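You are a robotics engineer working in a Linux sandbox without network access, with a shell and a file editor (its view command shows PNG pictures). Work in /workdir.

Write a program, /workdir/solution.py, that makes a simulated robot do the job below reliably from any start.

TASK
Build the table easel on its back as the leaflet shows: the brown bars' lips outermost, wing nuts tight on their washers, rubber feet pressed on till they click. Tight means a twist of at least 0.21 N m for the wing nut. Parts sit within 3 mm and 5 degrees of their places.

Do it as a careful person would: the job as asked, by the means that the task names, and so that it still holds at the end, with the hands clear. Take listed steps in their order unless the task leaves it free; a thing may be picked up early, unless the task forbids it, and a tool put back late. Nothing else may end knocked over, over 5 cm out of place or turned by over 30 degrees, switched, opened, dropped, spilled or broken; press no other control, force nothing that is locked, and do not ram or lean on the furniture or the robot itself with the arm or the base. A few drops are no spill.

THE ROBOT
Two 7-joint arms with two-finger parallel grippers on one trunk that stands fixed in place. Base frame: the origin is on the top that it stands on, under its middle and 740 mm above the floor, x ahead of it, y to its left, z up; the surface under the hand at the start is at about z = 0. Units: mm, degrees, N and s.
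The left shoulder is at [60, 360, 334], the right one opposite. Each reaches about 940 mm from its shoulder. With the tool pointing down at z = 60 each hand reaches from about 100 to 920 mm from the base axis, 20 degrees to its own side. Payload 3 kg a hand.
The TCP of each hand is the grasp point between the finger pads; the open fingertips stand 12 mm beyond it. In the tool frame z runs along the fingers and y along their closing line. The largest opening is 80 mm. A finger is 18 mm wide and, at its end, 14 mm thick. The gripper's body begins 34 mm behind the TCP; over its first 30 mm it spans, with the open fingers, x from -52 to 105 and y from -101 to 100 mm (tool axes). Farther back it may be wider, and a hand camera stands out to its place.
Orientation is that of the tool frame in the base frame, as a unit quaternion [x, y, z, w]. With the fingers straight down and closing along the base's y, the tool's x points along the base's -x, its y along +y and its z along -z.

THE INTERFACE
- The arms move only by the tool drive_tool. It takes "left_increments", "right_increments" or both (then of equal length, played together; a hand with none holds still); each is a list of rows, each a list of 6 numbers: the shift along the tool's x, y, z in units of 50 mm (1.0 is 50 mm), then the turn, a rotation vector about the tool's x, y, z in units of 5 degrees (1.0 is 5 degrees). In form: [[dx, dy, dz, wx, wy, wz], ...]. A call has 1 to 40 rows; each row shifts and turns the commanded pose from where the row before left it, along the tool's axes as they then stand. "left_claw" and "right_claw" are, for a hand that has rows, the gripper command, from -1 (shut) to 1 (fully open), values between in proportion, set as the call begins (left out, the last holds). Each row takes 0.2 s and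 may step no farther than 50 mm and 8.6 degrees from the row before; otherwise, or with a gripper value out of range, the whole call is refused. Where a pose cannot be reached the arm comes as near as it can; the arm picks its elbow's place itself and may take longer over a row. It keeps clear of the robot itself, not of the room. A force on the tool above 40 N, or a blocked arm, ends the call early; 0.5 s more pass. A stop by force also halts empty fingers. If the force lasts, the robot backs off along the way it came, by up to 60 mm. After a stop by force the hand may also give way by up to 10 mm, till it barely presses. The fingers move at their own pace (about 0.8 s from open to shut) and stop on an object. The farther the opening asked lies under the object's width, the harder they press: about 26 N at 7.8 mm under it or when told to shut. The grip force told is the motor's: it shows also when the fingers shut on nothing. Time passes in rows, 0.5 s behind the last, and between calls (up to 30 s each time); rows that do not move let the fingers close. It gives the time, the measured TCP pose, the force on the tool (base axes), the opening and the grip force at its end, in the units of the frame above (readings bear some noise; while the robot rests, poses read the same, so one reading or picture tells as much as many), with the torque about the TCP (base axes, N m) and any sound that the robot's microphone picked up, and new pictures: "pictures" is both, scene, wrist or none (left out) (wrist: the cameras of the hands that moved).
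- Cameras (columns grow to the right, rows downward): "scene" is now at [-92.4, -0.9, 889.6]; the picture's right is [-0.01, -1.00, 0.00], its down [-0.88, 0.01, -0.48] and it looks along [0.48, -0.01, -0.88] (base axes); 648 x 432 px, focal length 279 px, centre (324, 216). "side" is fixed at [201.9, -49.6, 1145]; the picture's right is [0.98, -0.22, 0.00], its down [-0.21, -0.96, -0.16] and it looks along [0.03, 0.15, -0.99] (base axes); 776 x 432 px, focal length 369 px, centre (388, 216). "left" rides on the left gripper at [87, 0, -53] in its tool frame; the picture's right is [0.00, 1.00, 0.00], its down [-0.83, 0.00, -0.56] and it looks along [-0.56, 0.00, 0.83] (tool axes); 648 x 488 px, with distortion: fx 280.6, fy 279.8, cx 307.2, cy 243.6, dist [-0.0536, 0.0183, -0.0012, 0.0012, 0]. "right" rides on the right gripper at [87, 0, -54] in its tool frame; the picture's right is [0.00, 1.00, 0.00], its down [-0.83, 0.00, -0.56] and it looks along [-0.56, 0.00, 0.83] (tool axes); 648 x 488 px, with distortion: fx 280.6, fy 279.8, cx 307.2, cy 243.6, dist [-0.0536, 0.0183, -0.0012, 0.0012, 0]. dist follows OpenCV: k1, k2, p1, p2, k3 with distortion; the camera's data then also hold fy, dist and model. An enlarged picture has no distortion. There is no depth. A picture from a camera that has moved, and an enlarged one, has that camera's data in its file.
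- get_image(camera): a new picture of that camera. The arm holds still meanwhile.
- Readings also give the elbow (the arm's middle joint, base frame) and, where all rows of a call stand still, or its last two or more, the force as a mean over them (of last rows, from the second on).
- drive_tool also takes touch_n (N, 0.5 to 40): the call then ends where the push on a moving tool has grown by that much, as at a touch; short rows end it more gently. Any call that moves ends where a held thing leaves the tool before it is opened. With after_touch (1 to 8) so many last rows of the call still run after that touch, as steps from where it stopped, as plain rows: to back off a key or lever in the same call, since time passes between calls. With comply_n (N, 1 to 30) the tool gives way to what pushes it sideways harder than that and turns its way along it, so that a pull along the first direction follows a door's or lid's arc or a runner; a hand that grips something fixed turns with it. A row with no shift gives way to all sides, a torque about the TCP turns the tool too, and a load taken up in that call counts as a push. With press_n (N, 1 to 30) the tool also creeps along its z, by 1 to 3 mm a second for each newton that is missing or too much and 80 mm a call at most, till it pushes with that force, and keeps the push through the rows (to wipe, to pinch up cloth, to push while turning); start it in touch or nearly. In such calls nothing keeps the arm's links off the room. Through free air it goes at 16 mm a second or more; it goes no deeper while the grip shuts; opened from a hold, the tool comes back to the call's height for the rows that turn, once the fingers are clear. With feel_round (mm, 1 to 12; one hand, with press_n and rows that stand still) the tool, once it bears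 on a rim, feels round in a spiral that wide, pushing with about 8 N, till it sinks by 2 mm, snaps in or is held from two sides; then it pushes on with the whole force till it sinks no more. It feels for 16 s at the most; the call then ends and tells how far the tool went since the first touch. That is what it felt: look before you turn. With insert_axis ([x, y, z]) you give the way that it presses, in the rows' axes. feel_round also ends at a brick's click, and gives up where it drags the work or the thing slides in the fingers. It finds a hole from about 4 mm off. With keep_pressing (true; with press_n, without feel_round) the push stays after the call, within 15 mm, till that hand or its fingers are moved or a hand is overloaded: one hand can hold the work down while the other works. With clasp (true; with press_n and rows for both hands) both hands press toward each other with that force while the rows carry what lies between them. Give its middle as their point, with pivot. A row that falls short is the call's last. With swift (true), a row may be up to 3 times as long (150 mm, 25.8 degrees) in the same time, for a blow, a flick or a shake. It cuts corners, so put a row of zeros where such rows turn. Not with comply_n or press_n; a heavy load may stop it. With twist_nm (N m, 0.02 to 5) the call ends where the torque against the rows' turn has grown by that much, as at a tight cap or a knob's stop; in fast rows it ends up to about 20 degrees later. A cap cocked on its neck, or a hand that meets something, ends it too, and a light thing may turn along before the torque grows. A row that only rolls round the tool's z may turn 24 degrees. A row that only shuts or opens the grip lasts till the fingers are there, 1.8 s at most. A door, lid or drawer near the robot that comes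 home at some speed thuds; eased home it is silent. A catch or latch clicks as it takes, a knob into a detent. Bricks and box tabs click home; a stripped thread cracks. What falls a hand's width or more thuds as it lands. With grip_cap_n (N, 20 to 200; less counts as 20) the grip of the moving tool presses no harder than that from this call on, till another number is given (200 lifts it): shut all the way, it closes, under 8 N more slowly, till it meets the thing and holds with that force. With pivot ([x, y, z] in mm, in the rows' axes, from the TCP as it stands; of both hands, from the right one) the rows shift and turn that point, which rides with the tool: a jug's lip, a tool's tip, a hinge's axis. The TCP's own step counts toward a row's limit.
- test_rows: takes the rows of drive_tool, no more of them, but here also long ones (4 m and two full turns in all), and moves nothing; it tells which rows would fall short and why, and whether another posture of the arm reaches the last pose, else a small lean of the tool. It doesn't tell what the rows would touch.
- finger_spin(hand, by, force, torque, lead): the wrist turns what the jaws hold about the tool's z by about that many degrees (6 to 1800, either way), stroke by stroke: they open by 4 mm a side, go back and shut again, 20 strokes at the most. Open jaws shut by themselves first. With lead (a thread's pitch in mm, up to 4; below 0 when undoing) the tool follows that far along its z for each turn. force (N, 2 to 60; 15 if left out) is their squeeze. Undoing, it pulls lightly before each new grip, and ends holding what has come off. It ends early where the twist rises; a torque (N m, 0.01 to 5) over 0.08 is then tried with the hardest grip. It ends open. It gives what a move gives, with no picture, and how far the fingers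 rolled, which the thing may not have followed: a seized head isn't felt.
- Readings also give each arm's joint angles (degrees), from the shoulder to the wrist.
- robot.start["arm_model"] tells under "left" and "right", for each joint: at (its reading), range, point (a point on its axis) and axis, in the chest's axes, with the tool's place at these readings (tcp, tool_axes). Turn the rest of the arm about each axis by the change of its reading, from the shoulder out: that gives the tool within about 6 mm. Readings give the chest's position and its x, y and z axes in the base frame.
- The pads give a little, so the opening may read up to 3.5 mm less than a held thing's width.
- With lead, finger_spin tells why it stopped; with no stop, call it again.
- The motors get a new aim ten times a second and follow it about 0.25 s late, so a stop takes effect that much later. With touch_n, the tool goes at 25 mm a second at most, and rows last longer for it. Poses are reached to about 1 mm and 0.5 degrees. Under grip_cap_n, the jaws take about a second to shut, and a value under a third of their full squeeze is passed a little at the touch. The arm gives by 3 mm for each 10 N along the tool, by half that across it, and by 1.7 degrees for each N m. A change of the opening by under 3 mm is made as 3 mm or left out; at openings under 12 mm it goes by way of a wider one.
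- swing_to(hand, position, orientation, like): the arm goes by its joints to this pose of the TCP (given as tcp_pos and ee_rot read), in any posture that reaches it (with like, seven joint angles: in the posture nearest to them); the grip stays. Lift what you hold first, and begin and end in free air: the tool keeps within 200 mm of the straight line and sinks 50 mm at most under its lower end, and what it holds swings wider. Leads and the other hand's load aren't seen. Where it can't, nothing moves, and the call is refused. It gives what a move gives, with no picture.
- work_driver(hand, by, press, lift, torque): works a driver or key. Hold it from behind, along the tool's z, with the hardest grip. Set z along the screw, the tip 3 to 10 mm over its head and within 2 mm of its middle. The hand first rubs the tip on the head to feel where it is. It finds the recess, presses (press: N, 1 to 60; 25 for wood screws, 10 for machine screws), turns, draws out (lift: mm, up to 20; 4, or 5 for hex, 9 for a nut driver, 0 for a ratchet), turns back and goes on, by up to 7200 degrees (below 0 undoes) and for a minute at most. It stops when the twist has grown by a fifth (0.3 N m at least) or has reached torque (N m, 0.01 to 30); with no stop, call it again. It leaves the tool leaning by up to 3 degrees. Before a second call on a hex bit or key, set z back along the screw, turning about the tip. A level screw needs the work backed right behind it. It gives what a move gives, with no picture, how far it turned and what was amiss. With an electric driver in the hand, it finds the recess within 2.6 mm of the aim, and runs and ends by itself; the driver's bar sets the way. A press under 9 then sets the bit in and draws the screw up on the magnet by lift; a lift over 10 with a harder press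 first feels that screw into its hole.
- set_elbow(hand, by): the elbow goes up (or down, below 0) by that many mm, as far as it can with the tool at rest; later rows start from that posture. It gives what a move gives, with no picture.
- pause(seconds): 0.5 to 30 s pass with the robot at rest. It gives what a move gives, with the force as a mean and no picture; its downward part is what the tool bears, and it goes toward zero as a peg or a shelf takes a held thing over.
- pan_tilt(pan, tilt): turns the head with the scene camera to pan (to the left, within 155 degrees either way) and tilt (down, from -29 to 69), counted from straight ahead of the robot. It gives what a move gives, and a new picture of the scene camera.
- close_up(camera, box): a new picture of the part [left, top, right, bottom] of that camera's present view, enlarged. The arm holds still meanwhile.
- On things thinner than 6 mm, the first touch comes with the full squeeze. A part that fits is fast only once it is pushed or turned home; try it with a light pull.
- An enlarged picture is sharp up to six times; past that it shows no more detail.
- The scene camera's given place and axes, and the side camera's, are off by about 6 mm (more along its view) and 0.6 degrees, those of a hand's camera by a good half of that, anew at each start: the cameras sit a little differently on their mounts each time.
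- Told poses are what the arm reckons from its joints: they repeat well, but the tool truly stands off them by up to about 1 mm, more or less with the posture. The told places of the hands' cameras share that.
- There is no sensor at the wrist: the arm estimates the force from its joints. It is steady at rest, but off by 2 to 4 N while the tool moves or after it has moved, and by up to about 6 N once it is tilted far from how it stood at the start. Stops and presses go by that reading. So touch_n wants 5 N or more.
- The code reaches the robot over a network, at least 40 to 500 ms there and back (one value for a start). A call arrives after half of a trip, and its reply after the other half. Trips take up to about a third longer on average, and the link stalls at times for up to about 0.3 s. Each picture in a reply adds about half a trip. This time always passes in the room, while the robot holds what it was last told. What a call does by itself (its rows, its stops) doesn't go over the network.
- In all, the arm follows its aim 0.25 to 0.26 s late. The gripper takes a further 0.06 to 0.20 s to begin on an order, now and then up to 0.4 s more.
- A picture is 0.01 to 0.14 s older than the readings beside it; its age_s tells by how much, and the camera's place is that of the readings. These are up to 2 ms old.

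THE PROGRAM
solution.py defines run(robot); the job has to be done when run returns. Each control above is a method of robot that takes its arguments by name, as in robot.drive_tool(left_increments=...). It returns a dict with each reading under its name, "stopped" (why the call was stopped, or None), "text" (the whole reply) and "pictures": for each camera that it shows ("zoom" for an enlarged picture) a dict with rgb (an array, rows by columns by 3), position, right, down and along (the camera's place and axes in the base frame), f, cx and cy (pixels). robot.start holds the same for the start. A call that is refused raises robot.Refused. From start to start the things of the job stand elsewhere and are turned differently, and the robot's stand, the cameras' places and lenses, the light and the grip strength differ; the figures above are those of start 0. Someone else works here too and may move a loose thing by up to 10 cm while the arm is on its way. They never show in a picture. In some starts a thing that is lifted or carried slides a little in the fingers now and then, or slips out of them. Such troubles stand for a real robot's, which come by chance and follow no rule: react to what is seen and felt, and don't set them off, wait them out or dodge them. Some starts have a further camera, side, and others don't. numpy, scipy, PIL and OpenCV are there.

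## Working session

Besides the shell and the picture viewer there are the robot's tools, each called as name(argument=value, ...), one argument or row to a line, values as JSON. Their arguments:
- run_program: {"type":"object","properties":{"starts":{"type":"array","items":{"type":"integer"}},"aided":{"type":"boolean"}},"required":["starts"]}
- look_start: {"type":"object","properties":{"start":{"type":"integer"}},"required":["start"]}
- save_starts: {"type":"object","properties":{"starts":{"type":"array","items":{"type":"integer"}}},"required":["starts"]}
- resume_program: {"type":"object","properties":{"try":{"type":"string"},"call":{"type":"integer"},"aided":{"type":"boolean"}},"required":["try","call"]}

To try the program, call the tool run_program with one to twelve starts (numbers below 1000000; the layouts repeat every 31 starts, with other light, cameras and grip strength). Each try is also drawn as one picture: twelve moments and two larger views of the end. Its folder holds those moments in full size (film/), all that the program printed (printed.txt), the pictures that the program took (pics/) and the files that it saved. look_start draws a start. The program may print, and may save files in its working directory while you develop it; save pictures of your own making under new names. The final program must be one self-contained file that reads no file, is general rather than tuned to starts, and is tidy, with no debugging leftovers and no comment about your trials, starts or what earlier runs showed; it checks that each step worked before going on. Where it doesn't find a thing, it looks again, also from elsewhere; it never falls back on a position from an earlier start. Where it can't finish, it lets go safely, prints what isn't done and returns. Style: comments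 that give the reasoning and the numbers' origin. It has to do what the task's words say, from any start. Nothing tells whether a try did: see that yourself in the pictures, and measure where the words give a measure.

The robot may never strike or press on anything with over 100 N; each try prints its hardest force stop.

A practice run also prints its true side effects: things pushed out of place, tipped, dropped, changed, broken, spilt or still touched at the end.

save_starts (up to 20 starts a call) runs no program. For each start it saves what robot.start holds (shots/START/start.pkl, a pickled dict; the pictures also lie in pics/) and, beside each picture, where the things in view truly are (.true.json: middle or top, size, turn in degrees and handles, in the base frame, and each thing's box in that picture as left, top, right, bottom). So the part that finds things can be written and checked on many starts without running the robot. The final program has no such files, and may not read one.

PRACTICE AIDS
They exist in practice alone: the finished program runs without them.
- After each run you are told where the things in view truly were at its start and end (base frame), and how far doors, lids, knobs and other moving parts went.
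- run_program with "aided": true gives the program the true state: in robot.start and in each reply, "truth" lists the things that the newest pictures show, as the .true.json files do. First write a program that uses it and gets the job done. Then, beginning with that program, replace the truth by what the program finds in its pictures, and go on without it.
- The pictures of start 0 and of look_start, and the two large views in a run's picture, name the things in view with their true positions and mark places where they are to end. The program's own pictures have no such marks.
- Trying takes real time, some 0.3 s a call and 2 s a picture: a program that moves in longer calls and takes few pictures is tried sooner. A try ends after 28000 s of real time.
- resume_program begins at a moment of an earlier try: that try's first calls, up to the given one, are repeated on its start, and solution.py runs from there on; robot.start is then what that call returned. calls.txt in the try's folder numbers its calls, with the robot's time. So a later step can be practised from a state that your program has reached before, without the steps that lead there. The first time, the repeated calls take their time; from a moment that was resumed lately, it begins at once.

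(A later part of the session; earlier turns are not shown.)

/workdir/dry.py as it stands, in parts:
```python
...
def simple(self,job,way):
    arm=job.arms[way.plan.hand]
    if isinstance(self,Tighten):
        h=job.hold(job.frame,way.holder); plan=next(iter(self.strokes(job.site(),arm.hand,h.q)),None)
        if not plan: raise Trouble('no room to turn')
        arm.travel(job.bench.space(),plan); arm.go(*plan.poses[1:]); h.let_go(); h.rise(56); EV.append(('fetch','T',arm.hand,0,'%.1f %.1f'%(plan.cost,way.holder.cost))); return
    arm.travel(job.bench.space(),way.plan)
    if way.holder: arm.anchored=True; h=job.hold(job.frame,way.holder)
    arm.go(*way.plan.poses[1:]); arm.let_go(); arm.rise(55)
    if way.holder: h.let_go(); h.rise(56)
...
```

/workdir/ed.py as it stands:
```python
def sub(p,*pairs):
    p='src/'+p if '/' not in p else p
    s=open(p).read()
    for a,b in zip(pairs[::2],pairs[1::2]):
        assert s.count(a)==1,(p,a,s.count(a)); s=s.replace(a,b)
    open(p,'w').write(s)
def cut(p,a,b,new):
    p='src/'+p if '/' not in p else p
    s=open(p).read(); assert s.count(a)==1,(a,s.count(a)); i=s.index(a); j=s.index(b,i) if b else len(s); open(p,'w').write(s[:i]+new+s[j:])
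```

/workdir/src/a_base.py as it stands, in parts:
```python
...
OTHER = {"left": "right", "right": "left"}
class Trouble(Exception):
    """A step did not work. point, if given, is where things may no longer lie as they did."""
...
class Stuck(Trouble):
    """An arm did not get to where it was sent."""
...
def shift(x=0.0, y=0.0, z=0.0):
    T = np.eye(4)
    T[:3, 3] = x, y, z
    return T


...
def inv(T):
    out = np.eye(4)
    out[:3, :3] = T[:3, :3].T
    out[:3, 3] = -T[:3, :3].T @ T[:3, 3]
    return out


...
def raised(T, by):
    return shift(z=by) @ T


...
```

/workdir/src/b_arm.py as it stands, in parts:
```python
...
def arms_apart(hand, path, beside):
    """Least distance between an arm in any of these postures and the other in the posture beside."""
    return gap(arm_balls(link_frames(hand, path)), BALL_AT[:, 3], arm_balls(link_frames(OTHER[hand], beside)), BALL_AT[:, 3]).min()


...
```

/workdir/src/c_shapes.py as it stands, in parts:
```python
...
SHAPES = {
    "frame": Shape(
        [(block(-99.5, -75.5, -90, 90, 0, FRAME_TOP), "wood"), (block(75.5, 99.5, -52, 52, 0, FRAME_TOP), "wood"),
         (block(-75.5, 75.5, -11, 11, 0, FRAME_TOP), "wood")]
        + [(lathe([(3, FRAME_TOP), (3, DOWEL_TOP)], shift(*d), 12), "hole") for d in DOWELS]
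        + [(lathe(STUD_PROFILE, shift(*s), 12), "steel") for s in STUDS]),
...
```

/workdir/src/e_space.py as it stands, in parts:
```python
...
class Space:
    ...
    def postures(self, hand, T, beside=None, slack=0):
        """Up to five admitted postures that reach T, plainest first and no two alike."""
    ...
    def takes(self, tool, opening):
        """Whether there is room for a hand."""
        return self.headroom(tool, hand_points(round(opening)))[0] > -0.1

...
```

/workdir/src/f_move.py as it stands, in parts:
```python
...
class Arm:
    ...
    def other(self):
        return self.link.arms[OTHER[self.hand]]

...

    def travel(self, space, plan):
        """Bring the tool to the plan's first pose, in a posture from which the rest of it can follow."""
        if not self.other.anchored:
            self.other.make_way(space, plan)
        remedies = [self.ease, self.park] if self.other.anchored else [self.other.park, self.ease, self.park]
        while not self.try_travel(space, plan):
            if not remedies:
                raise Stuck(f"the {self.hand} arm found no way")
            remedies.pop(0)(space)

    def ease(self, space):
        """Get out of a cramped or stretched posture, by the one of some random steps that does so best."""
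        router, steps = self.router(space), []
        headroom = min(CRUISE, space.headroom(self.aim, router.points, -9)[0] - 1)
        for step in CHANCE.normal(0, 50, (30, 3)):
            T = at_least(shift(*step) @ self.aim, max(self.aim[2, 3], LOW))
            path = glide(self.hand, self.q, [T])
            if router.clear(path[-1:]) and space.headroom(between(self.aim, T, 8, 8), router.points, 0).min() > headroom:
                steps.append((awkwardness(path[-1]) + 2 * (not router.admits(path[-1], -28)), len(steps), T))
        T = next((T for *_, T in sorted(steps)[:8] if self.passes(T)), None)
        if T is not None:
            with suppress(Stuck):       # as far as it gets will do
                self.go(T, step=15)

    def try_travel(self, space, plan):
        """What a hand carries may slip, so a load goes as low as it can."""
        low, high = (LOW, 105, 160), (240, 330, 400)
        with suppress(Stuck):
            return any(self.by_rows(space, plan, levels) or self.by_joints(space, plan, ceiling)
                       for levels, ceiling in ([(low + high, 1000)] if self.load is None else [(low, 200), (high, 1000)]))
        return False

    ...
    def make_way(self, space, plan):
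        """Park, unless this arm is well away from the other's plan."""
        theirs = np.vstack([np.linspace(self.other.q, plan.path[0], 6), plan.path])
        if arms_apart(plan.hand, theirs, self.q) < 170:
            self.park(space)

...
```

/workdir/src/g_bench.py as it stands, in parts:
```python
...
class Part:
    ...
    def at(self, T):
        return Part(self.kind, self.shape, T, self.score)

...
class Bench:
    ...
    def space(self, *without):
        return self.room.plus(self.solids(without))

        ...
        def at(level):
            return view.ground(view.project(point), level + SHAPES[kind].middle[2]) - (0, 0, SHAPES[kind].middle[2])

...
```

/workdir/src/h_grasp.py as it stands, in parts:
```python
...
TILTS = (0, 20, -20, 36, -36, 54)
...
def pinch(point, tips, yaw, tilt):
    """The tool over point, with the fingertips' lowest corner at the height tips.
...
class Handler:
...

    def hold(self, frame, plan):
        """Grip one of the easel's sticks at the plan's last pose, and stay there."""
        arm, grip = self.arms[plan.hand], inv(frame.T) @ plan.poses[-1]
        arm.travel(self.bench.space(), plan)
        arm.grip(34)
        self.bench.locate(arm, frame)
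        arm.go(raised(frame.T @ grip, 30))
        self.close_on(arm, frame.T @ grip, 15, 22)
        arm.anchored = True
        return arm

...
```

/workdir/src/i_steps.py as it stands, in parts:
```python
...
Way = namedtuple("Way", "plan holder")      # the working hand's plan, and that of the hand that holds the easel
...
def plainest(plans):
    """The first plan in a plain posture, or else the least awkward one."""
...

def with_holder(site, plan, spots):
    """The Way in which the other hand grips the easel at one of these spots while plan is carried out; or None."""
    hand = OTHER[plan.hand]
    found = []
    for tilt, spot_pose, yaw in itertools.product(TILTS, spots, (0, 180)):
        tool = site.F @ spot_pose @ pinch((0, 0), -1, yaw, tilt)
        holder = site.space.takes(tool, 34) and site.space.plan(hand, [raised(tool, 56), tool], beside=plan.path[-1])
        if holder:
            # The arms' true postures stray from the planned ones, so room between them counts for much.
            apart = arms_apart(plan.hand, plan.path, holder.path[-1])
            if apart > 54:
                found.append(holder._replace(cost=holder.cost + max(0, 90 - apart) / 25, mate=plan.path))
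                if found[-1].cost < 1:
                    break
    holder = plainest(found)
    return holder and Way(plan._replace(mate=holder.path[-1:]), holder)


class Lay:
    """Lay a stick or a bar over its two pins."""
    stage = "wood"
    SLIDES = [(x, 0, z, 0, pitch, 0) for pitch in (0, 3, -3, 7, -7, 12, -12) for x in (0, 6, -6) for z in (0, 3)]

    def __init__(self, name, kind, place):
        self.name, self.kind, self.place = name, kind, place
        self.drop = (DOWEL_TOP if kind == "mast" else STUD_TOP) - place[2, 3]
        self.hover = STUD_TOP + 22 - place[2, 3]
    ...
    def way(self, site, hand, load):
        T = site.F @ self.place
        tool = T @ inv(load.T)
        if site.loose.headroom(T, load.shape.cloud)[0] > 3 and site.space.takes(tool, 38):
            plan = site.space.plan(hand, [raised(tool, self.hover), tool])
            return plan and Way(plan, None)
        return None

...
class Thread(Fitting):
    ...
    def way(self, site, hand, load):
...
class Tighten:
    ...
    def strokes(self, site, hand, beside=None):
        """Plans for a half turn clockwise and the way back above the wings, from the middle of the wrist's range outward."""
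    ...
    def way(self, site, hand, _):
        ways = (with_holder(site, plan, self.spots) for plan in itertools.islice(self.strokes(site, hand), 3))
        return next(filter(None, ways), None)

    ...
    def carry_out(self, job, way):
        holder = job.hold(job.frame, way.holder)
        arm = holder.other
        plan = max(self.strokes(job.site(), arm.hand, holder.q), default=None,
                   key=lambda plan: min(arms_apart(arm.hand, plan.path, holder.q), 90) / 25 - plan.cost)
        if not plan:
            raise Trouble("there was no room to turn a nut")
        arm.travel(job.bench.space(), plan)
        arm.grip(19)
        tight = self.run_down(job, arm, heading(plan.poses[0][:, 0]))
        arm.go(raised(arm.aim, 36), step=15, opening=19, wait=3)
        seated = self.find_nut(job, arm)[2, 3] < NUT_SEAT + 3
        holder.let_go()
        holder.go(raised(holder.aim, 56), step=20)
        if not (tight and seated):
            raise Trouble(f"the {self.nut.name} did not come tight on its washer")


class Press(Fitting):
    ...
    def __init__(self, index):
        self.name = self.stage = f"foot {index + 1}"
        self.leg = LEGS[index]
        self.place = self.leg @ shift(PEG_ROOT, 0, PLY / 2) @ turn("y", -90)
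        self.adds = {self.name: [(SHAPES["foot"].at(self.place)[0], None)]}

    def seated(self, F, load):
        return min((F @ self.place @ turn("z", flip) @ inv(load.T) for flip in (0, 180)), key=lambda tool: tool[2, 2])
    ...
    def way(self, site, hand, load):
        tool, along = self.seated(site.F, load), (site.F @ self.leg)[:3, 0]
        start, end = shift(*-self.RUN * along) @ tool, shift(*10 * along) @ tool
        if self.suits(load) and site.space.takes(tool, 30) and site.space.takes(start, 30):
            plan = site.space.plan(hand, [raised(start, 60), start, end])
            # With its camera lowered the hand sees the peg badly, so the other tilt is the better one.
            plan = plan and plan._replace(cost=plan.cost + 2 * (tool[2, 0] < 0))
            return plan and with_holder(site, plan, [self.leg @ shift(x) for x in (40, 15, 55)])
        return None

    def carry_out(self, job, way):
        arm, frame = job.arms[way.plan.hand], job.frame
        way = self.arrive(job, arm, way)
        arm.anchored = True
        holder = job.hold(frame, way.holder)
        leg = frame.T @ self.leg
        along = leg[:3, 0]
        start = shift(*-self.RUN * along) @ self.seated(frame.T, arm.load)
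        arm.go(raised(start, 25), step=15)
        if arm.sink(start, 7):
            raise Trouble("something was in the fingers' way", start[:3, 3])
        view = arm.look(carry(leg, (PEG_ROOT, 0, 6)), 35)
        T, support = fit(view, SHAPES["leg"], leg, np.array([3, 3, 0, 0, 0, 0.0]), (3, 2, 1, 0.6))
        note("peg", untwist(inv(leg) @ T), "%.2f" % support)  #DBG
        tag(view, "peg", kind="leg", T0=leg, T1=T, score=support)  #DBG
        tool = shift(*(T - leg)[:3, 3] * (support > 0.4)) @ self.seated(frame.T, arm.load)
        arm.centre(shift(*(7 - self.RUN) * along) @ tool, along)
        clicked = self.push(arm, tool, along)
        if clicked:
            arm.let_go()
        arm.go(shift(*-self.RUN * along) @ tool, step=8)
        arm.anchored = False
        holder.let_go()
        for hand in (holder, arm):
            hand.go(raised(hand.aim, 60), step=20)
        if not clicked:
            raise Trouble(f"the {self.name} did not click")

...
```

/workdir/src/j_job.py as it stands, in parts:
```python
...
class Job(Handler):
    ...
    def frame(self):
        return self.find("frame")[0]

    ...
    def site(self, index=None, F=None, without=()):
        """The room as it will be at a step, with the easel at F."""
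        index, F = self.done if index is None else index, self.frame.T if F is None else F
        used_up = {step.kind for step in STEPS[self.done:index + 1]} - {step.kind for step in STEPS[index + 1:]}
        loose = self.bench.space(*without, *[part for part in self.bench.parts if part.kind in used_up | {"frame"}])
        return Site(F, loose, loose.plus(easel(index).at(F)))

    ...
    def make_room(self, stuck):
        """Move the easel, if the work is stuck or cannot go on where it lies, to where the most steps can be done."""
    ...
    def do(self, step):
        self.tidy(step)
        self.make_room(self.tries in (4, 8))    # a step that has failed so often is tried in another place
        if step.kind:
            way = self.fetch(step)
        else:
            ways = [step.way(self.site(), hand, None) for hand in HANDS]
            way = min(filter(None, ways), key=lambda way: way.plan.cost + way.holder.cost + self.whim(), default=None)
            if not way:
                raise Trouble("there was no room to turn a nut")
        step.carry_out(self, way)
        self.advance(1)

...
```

```bash
cd /workdir && cat > /tmp/e6.py <<'E'
from ed import *
cut('f_move.py','    def travel(','    def ease(','''    def travel(self, space, *plans):
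        """Bring the tool to the first pose of one of these plans, in a posture from which the rest can follow. Gives that plan."""
        if not self.other.anchored:
            self.other.make_way(space, plans[0])
        for remedy in [None] + [self.other.park] * (not self.other.anchored) + [self.ease, self.park]:
            if remedy:
                remedy(space)
            for plan in plans:
                if self.try_travel(space, plan):
                    return plan
        raise Stuck(f"the {self.hand} arm found no way")

''')
cut('i_steps.py','def with_holder','class Lay','''def holders(site, plan, spots):
    """Plans by which the other hand grips the easel at one of these spots while plan is carried out."""
    for tilt, spot_pose, yaw in itertools.product(TILTS, spots, (0, 180)):
        tool = site.F @ spot_pose @ pinch((0, 0), -1, yaw, tilt)
        holder = site.space.takes(tool, 34) and site.space.plan(OTHER[plan.hand], [raised(tool, 56), tool], beside=plan.path[-1])
        # The arms' true postures stray from the planned ones, so room between them counts for much.
        apart = arms_apart(plan.hand, plan.path, holder.path[-1]) if holder else 0
        if apart > 54:
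            yield holder._replace(cost=holder.cost + max(0, 90 - apart) / 25, mate=plan.path)


def with_holder(site, plan, spots):
    """The Way in which the other hand holds the easel for a plan; or None."""
    holder = plainest(holders(site, plan, spots))
    return holder and Way(plan._replace(mate=holder.path[-1:]), holder)


def assorted(plans):
    """Up to four of the plans, plainest first and no two in like postures."""
    kept = []
    for plan in sorted(plans, key=lambda plan: plan.cost):
        if all(abs(plan.path[0] - other.path[0]).max() > 25 for other in kept):
            kept.append(plan)
    return kept[:4]


''')
sub('i_steps.py','''        plan = max(self.strokes(job.site(), arm.hand, holder.q), default=None,
                   key=lambda plan: min(arms_apart(arm.hand, plan.path, holder.q), 90) / 25 - plan.cost)
        if not plan:
            raise Trouble("there was no room to turn a nut")
        arm.travel(job.bench.space(), plan)
''','''        plans = assorted(plan._replace(cost=plan.cost + max(0, 90 - arms_apart(arm.hand, plan.path, holder.q)) / 25)
                         for plan in self.strokes(job.site(), arm.hand, holder.q))
        if not plans:
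            raise Stuck("there was no room to turn a nut")
        plan = arm.travel(job.bench.space(), *plans)
''',
'''        self.adds = {self.name: [(SHAPES["foot"].at(self.place)[0], None)]}
''','''        self.adds = {self.name: [(SHAPES["foot"].at(self.place)[0], None)]}
        self.spots = [self.leg @ shift(x) for x in (40, 15, 55)]
''',
'with_holder(site, plan, [self.leg @ shift(x) for x in (40, 15, 55)])','with_holder(site, plan, self.spots)',
'holder = job.hold(frame, way.holder)\n        leg','holder = job.hold(frame, *assorted([way.holder, *holders(job.site(), way.plan, self.spots)]))\n        leg')
sub('h_grasp.py','''    def hold(self, frame, plan):
        """Grip one of the easel's sticks at the plan's last pose, and stay there."""
        arm, grip = self.arms[plan.hand], inv(frame.T) @ plan.poses[-1]
        arm.travel(self.bench.space(), plan)
''','''    def hold(self, frame, *plans):
        """Grip one of the easel's sticks at the last pose of one of these plans, and stay there."""
        arm = self.arms[plans[0].hand]
        grip = inv(frame.T) @ arm.travel(self.bench.space(), *plans).poses[-1]
''')
sub('j_job.py','self.make_room(self.tries in (4, 8))    # a step that has failed so often is tried in another place',
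 'self.make_room(self.tries // 3 > len(self.spoilt))      # after every third failure a step is tried in another place')
sub('./dry.py',"if way.holder: arm.anchored=True; h=job.hold(job.frame,way.holder)","if way.holder: arm.anchored=True; h=job.hold(job.frame,*assorted([way.holder,*holders(job.site(),way.plan,self.spots)]))")
E
python /tmp/e6.py; (OMP_NUM_THREADS=1 nohup python dry.py 10 9 11 12 14 16 17 18 21 3 6 15 > d0.txt 2>&1 &) ; (OMP_NUM_THREADS=1 nohup python dry.py 19 22 23 25 26 27 29 2 0 24 28 30 > d1.txt 2>&1 &); sleep 560; cat d0.txt d1.txt | grep -v NOYAW | cut -c1-700
```

```text
10 done 19 None cpu 74 {'rows': 2065, 'swing': 50} [frame r 275,40,-149] l l l r l l l l l r l [frame l 300,0,-59] l l r l [nut r 406,-233,135 makeshift 8/54 slack 0] l r! [frame l 250,40,150] r [frame l 225,-40,-149] r <the left arm found no way> l
9 done 19 None cpu 60 {'rows': 1814, 'swing': 48} [frame r 300,120,-59] l l l r r [frame l 425,400,-120] l l l l l l l l [frame l 275,80,29] l l l l [frame r 250,80,150] r [frame r 275,80,90] r
11 done 19 None cpu 22 {'rows': 1800, 'swing': 74} [frame r 200,-40,-30] l r [frame l 300,-80,180] r r r [frame r 350,-40,180] r r r r r l r l r l [nut r 389,-471,135] r l r [frame r 300,-80,180] r
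12 done 19 None cpu 53 {'rows': 1895, 'swing': 57} l r r r [bar r 457,-246,0 makeshift 24/0 slack 0] r l l l l [frame l 300,80,-120] l l [frame r 325,240,90] l r [frame r 275,80,-149] l r [nut l 313,-29,45 makeshift 29/0 slack 0] r r [frame r 425,-360,90] r r
14 done 19 None cpu 110 {'rows': 2304, 'swing': 69} [frame r 275,40,-120] l r l [ledge l 298,289,0 makeshift 8/0 slack 6] r r l l l l [frame r 250,120,-120] l l [frame r 275,320,90] r r [frame r 250,120,-90] r r [nut r 411,-99,-97] [nut r 332,-14,180] l r [frame r 250,120,119] r! [frame r 250,80,90] [foot l 288,-101,90] r
16 done 19 None cpu 157 {'rows': 2217, 'swing': 57} [frame r 250,160,0] l r l r [bar r 378,-63,0 makeshift 24/-36 slack 0] r [frame l 425,400,-120] l l l l l l l l [frame l 275,80,-90] <limit [ -15.   25.  -23. -153.   69.  170.  121.] [  26.    2.  -76. -165.    6.  165.  168.]> r r [nut r 392,-110,160 makeshift 30/0 slack 0] [nut r 449,-87,45] l r <no foot could be reached> <no foot could be reached> <no foot could be reached> [frame r 300,80,119] r! [frame r 200,80,119] r
17 done 15 no nut is to be seen cpu 52 {'rows': 2161, 'swing': 50} [frame l 275,-320,-120] l l [frame l 300,-240,180] l r [frame l 350,-40,180] r r r r r r l r l r r [frame l 300,-200,180] <no nut is to be seen> [frame l 325,-40,180] <no nut is to be seen> [frame l 300,-200,180] <no nut is to be seen> [frame l 325,-40,180] [frame r 300,-120,-149] <no nut is to be seen> [frame r 450,0,180] <no nut is to be seen> [frame r 300,-80,180] <no nut is to be seen> [frame r 450,0,180] [frame r 300,-120,-149] <no nut is to be seen> [frame l 450,0,180] <no nut is to be seen> [frame r 300,-80,180] <no nut is to be seen> [frame r 450,0,180] [frame l 300,-120,-149] <no nut is to be seen> [frame l 450,0,180
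19 done 19 None cpu 82 {'rows': 1952, 'swing': 47} [frame r 300,80,-120] l r l r r l l l l [frame l 325,80,-90] l l [frame l 250,80,29] r r [frame r 300,120,-90] [nut r 467,-198,45 makeshift 67/-36 slack 0] r r [nut l 341,-132,90 makeshift 32/-36 slack 0] r r [frame r 400,320,59] r! [frame r 225,120,90] r
22 done 19 None cpu 54 {'rows': 2062, 'swing': 50} r r r r [bar r 455,-349,0 makeshift 24/0 slack 0] r l l l! r [frame r 325,40,90] l r l r [frame l 300,0,-120] r r r r [frame l 200,-80,-120] r <the left arm found no way> [frame r 250,40,119] r! [frame l 250,0,90] r
23 done 17 no foot could be reached cpu 383 {'rows': 1831, 'swing': 67} l r [frame r 250,80,0] l r r [frame r 325,0,-59] l l l l [frame r 300,80,-90] l l r r [frame l 275,40,-90] r r [nut l 402,-57,45 makeshift 32/20 slack 0] l r [frame r 300,160,-90] <no foot could be reached> <no foot could be reached> <no foot could be reached> [frame r 250,40,-90] <no foot could be reached> <no foot could be reached> <no foot could be reached> [frame r 275,120,-90] <no foot could be reached> <no foot could be reached> <no foot could be reached> [frame r 250,80,-90] <no foot could be reached> <no foot could be reached> <no foot could be reached>
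```

```bash
cd /workdir; ps aux | grep dry | head; cat d0.txt d1.txt | grep -v NOYAW | cut -c1-400 | tail -60; wc src/*.py
```

```text
agent    12181  0.0  0.0   4320  2656 ?        S    10:12   0:00 grep dry
10 done 19 None cpu 74 {'rows': 2065, 'swing': 50} [frame r 275,40,-149] l l l r l l l l l r l [frame l 300,0,-59] l l r l [nut r 406,-233,135 makeshift 8/54 slack 0] l r! [frame l 250,40,150] r [frame l 225,-40,-149] r <the left arm found no way> l
9 done 19 None cpu 60 {'rows': 1814, 'swing': 48} [frame r 300,120,-59] l l l r r [frame l 425,400,-120] l l l l l l l l [frame l 275,80,29] l l l l [frame r 250,80,150] r [frame r 275,80,90] r
11 done 19 None cpu 22 {'rows': 1800, 'swing': 74} [frame r 200,-40,-30] l r [frame l 300,-80,180] r r r [frame r 350,-40,180] r r r r r l r l r l [nut r 389,-471,135] r l r [frame r 300,-80,180] r
12 done 19 None cpu 53 {'rows': 1895, 'swing': 57} l r r r [bar r 457,-246,0 makeshift 24/0 slack 0] r l l l l [frame l 300,80,-120] l l [frame r 325,240,90] l r [frame r 275,80,-149] l r [nut l 313,-29,45 makeshift 29/0 slack 0] r r [frame r 425,-360,90] r r
14 done 19 None cpu 110 {'rows': 2304, 'swing': 69} [frame r 275,40,-120] l r l [ledge l 298,289,0 makeshift 8/0 slack 6] r r l l l l [frame r 250,120,-120] l l [frame r 275,320,90] r r [frame r 250,120,-90] r r [nut r 411,-99,-97] [nut r 332,-14,180] l r [frame r 250,120,119] r! [frame r 250,80,90] [foot l 288,-101,90] r
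16 done 19 None cpu 157 {'rows': 2217, 'swing': 57} [frame r 250,160,0] l r l r [bar r 378,-63,0 makeshift 24/-36 slack 0] r [frame l 425,400,-120] l l l l l l l l [frame l 275,80,-90] <limit [ -15.   25.  -23. -153.   69.  170.  121.] [  26.    2.  -76. -165.    6.  165.  168.]> r r [nut r 392,-110,160 makeshift 30/0 slack 0] [nut r 449,-87,45] l r <no foot could be reached> <no foot could be rea
17 done 15 no nut is to be seen cpu 52 {'rows': 2161, 'swing': 50} [frame l 275,-320,-120] l l [frame l 300,-240,180] l r [frame l 350,-40,180] r r r r r r l r l r r [frame l 300,-200,180] <no nut is to be seen> [frame l 325,-40,180] <no nut is to be seen> [frame l 300,-200,180] <no nut is to be seen> [frame l 325,-40,180] [frame r 300,-120,-149] <no nut is to be seen> [frame r 450,0,180] <no nut 
19 done 19 None cpu 82 {'rows': 1952, 'swing': 47} [frame r 300,80,-120] l r l r r l l l l [frame l 325,80,-90] l l [frame l 250,80,29] r r [frame r 300,120,-90] [nut r 467,-198,45 makeshift 67/-36 slack 0] r r [nut l 341,-132,90 makeshift 32/-36 slack 0] r r [frame r 400,320,59] r! [frame r 225,120,90] r
22 done 19 None cpu 54 {'rows': 2062, 'swing': 50} r r r r [bar r 455,-349,0 makeshift 24/0 slack 0] r l l l! r [frame r 325,40,90] l r l r [frame l 300,0,-120] r r r r [frame l 200,-80,-120] r <the left arm found no way> [frame r 250,40,119] r! [frame l 250,0,90] r
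23 done 17 no foot could be reached cpu 383 {'rows': 1831, 'swing': 67} l r [frame r 250,80,0] l r r [frame r 325,0,-59] l l l l [frame r 300,80,-90] l l r r [frame l 275,40,-90] r r [nut l 402,-57,45 makeshift 32/20 slack 0] l r [frame r 300,160,-90] <no foot could be reached> <no foot could be reached> <no foot could be reached> [frame r 250,40,-90] <no foot could be reached> <no foot could be r
   116    412   2959 src/a_base.py
   148   1333   8022 src/b_arm.py
   130   1002   7222 src/c_shapes.py
   374   2830  20897 src/d_view.py
   134    883   6650 src/e_space.py
   394   2381  19880 src/f_move.py
   292   2086  16664 src/g_bench.py
   362   2758  20335 src/h_grasp.py
   479   3212  24544 src/i_steps.py
   276   1725  14997 src/j_job.py
  2705  18622 142170 total
```

```bash
cd /workdir; cat src/j_job.py
```

```text
# ---------------------------------------------------------------- the job

def label(hand, load):
    """A key that is the same where a part sits alike in the same hand."""
    return hand, None if load is None else (load.T.round(1) + 0.0).tobytes()


def plain_offers(kind):
    """As Job.offers, for a part that has first been set down where it is easily taken."""
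    return [list(itertools.product(HANDS, sample_loads(kind)))]


class Job(Handler):
    def __init__(self, robot):
        link = Link(robot)
        super().__init__(link, Bench(link))
        self.done = 0           # how many of the steps are
        self.spoilt = []        # the places of the easel at which the step in hand got stuck

    def find(self, kind):
        """The loose parts of a kind, the surest first; if none is known, the whole table is looked over again."""
        if not self.bench.of_kind(kind):
            self.bench.survey()
        parts = self.bench.of_kind(kind)
        if not parts:
            raise Trouble(f"no {kind} is to be seen")
        return [part for part in parts if part.sure] or sorted(parts, key=lambda part: -part.score)

    @property
    def frame(self):
        return self.find("frame")[0]

    def advance(self, by):
        """Count the step in hand as done (by 1), or the one before it as undone (by -1)."""
        kind = STEPS[self.done + min(by, 0)].kind
        if kind:
            self.bench.kit[kind] -= by
        self.done, self.tries, self.spoilt = self.done + by, 0, []
        self.bench.shapes["frame"] = easel(self.done)
        for frame in self.bench.of_kind("frame"):
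            frame.shape = easel(self.done)

    def site(self, index=None, F=None, without=()):
        """The room as it will be at a step, with the easel at F."""
        index, F = self.done if index is None else index, self.frame.T if F is None else F
        used_up = {step.kind for step in STEPS[self.done:index + 1]} - {step.kind for step in STEPS[index + 1:]}
        loose = self.bench.space(*without, *[part for part in self.bench.parts if part.kind in used_up | {"frame"}])
        return Site(F, loose, loose.plus(easel(index).at(F)))

    def offers(self, kind):
        """For each loose part of a kind, the plainest ways in which it can sit in a hand, as (hand, load)."""
        step, space, found = next(step for step in STEPS if step.kind == kind), self.bench.space(self.frame), []
        for part in self.find(kind) if self.bench.of_kind(kind) else ():
            picks = {}
            for pick in self.picks(part, lambda hand, load: step.suits(load) and label(hand, load) not in picks, space):
                picks[label(pick.plan.hand, part.at(pick.grasp.held))] = pick
                if len(picks) == 5:
                    break
            found.append([(pick.plan.hand, part.at(pick.grasp.held)) for pick in picks.values()
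                          if pick.cost < min(pick.cost for pick in picks.values()) + 2.5] or plain_offers(kind)[0])
        return found or plain_offers(kind)

    def lasts(self, F, most, limit, offers, quorum):
        """How many of the coming steps, up to most, can be done with the easel at F and no more awkwardly than limit.

        quorum is all or any: with which of the parts that are on offer a step has to be possible.
        """
        def able(hand, load):
            if label(hand, load) not in known:
                way = step.way(site, hand, load)
                known[label(hand, load)] = way and max(plan.cost for plan in way if plan) < limit
            return known[label(hand, load)]

        for count, step in enumerate(STEPS[self.done:self.done + most]):
            site, known = self.site(self.done + count, F), {}
            if not quorum(any(itertools.starmap(able, offer)) for offer in offers(step.kind)):
                return count
        return most

    def workplaces(self):
        """Free poses for the easel, from the middle of the strip that both arms reach outward."""
        space, shape, yaw_now = self.bench.space(self.frame), easel(self.done), heading(self.frame.T[:, 0])
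        outline = np.vstack([shape.cloud[::3] * (1, 1, 0) + step for step in lathe([(12, 0)], sides=4)])
        spots = sorted(itertools.product(range(200, 480, 25), range(-600, 440, 40), range(0, 360, 30)),
                       key=lambda s: abs(s[0] - 305) / 60 + abs(s[1]) / 100 + abs(wrap(s[2] - yaw_now)) / 200)
        # The finished easel must leave room for a hand at each small part that still has to be taken up.
        middle = shift(350)
        finished = Space().plus(easel(len(STEPS)).at(middle), 6)
        tools = [[pick.grasp.tool for pick in itertools.islice(self.picks(part, space=space), 8)]
                 for part in self.bench.parts if part.kind in SMALL]
        for x, y, yaw in spots:
            T = flat(x, y, 0, yaw)
            if (space.headroom(T, outline)[0] >= 0 and self.bench.on_table(carry(T, outline))
                    and all(any(finished.takes(middle @ inv(T) @ raised(tool, 1), 30) for tool in some) for some in tools if some)):
                yield T

    def make_room(self, stuck):
        """Move the easel, if the work is stuck or cannot go on where it lies, to where the most steps can be done."""
        step, left, now = STEPS[self.done], len(STEPS) - self.done, self.frame.T
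        stage = sum(other.stage == step.stage for other in STEPS[self.done:])
        # Before a stage begins all of it should be possible; later the next step will do.
        wanted = stage if STEPS[self.done - 1].stage != step.stage else 1
        offers, self.spoilt = lru_cache(None)(self.offers), self.spoilt + [now] * stuck
        for limit, on_offer, quorum in ((2.5, offers, all), (4, offers, any), (MOST_AWKWARD, offers, any), (MOST_AWKWARD, plain_offers, any)):
            # A move has to be worth it, so the place where it lies is judged more leniently.
            least = 0 if stuck else self.lasts(now, wanted, limit + 1.5, on_offer, quorum if step.kind == "washer" else any)
            if least == wanted:
                return
            places, best, terms = [], least, (on_offer, quorum)
            for F in itertools.islice(self.workplaces(), 400):
                fresh = all(norm(untwist(inv(T) @ F)) > 25 for T in [now, *self.spoilt])
                count = self.lasts(F, left, limit, *terms) if fresh else 0
                if count > max(best - 2, least):
                    # It will be set down a few mm off, and that must not matter.
                    for off in (4, -4):
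                        count = self.lasts(shift(off, off) @ F, count, limit + 1, *terms)
                    places += [(count, F)] * (count > least)
                    best = max(best, count)
                if best >= min(left, stage + 6) or sum(count >= stage for count, _ in places) > 5:
                    break
            if self.move(self.frame, [F for _, F in sorted(places, key=lambda place: -place[0])]) or least:
                return
        self.barred.clear()
        raise Trouble("no place was found for the easel")

    def deliveries(self, step, part):
        """(pick, way) for the picks after which the same hand can do the step."""
        site, ways = self.site(without=[part]), {}

        def way(hand, load):
            if label(hand, load) not in ways:
                ways[label(hand, load)] = step.way(site, hand, load)
            return ways[label(hand, load)]

        return ((pick, way(pick.plan.hand, part.at(pick.grasp.held))) for pick in self.picks(part, way))

    def improve(self, step, part, goal):
        """Bring a part that cannot be used as it lies one move nearer to that. Tells whether it did."""
        near = (goal + part.middle) / 2 + (80, 0, 0)
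        if part.rolled:
            return self.topple(part) or self.move(part, self.free_poses(part, near, [turn("x", roll_of(part.T))]),
                                                  lambda T: self.sweep_plan(part.at(T)))
        if self.move(part, self.free_poses(part, near), lambda T: any(self.deliveries(step, part.at(T)))):
            return True
        # One that lies on its side in a cramped place first has to come out of there as it lies.
        return lean(part.T) > 30 and self.move(part, self.free_poses(part, near, [part.T]), lambda T: any(self.picks(part.at(T))))

    def uncover(self, part):
        """Move a loose neighbour that keeps the hands off a part. Tells whether there was one."""
        for other in sorted(self.bench.parts, key=lambda other: norm(other.middle - part.middle)):
            if (other is not part and other.kind not in ("frame", "board") and other.sure
                    and norm(other.middle - part.middle) < other.shape.radius + part.shape.radius + 60
                    and any(self.picks(part, space=self.bench.space(other), firm=False))):
                spots = self.free_poses(other, other.middle, [other.T] if lean(other.T) > 30 else None)
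                if self.move(other, (T for T in spots if norm(T[:3, 3] - part.middle) > other.shape.radius + part.shape.radius + 90)):
                    return True
        return False

    def fetch(self, step):
        """Take up a part for the step, and give the way to do it. A part that lies badly is first set down better."""
        def reached(space):
            return any(any(self.picks(part, space=space, firm=firm)) for part in parts for firm in (True, False))

        for _ in range(6):
            goal = carry(self.frame.T, step.place[:3, 3])
            parts = sorted(self.find(step.kind), key=lambda part: norm(part.middle - goal))
            for part in parts:
                options = sorted(itertools.islice(self.deliveries(step, part), 4), key=lambda o: o[0].cost + o[1].plan.cost + self.whim())
                if options:
                    space = self.bench.space(part)
                    pick, way = preferred(options, lambda o: self.stays_low(space, o[0], o[1].plan), 4)
                    note("fetch", step.name, pick.plan.hand, part.middle, "costs %.1f %.1f %.1f" % (pick.grasp.cost, pick.plan.cost, way.plan.cost))  #DBG
                    self.take(pick)
                    return way
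            if any(self.improve(step, part, goal) for part in parts):
                continue
            if self.barred:
                self.barred.clear()
            elif (not self.lasts(self.frame.T, 1, MOST_AWKWARD, plain_offers, any)
                  or (reached(self.bench.space(self.frame)) and not reached(self.bench.space()))):
                self.make_room(True)
            elif not any(map(self.uncover, parts)):
                break
        raise Trouble(f"no {step.kind} could be reached", parts[0].middle)

    def recover(self, trouble):
        """Get both hands up, look again where things may have changed, and set down what the hands carry."""
        for arm in self.arms.values():
            arm.aim, arm.anchored = arm.pose, False
            if arm.load is None and arm.aim[2, 3] < LOW:
                arm.let_go(8)
            with suppress(Stuck):       # as far as it gets will do
                arm.go(at_least(arm.aim, LOW + 14), step=10)
        if trouble.point is not None:
            self.check_landing(trouble.point)
            self.bench.search(trouble.point)
        for arm in self.arms.values():
            if arm.load is not None:
                self.put_aside(arm)

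    def check_landing(self, point):
        """A part that left the fingers near its place may have gone on all the same."""
        step = STEPS[self.done]
        if self.bench.lacks(step.kind) and self.bench.of_kind("frame") and not any(arm.load for arm in self.arms.values()):
            goal = carry(self.frame.T, step.place[:3, 3])
            arm = norm((goal - point)[:2]) < SHAPES[step.kind].radius + 30 and self.bench.overlook(goal, (130, 180, 260))
            if arm:
                self.bench.measure(arm, self.frame)
                if step.sight(arm, self.frame.T) is not None:
                    self.advance(1)

    def tidy(self, step):
        """See to it that a part for the step is known, and that none lies loose on the easel."""
        if step.kind and not self.bench.of_kind(step.kind):
            self.bench.survey()
        if step.kind in SMALL and not self.bench.of_kind(step.kind):    # it may have rolled under the easel
            was = self.frame.middle
            self.move(self.frame, (F for F in self.workplaces() if norm(F[:3, 3] - was) > 150))
            self.bench.search(was)
        under = Space().plus(self.frame.solids)
        for part in [part for part in self.bench.parts if part.floor > PLY and part.sure and under.height(part.middle)]:
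            self.move(part, self.free_poses(part, part.middle + (80, 0, 0)))

    def do(self, step):
        self.tidy(step)
        self.make_room(self.tries // 3 > len(self.spoilt))      # after every third failure a step is tried in another place
        if step.kind:
            way = self.fetch(step)
        else:
            ways = [step.way(self.site(), hand, None) for hand in HANDS]
            way = min(filter(None, ways), key=lambda way: way.plan.cost + way.holder.cost + self.whim(), default=None)
            if not way:
                raise Trouble("there was no room to turn a nut")
        step.carry_out(self, way)
        self.advance(1)

    def build(self):
        """Do the steps in order, with up to 12 tries for each and 60 troubles in all. Gives the one that stopped the work, if any did."""
        trouble, troubles = None, 0
        while self.done < len(STEPS) and self.tries < 12 and troubles < 60:
            try:
                if trouble:
                    self.recover(trouble)
                elif self.bench.table is not None:
                    note("STEP", STEPS[self.done].name)  #DBG
                    self.do(STEPS[self.done])
                else:
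                    self.bench.survey()
                trouble = None
            except Trouble as caught:
                note("TROUBLE", caught)  #DBG
                if caught.point is None and trouble:    # what was not looked at again still has to be
                    caught.point = trouble.point
                trouble, troubles, self.tries = caught, troubles + 1, self.tries + 1
        return trouble

    def stand_back(self):
        """Set down what the hands still carry, and take them well clear."""
        for action in (lambda: self.recover(Trouble("")), *[lambda a=arm: a.park(self.bench.space()) for arm in self.arms.values()]):
            try:
                action()
            except Trouble as trouble:
                print(f"While standing back, {trouble}.")


def run(robot):
    job = Job(robot)
    trouble = job.build()
    job.stand_back()
    if trouble:
        print(f"Stopped because {trouble}. Not done:", ", ".join(step.name for step in STEPS[job.done:]))
    else:
        print("The easel is built.")
    note("RESULT", job.done, len(STEPS), trouble)  #DBG
```

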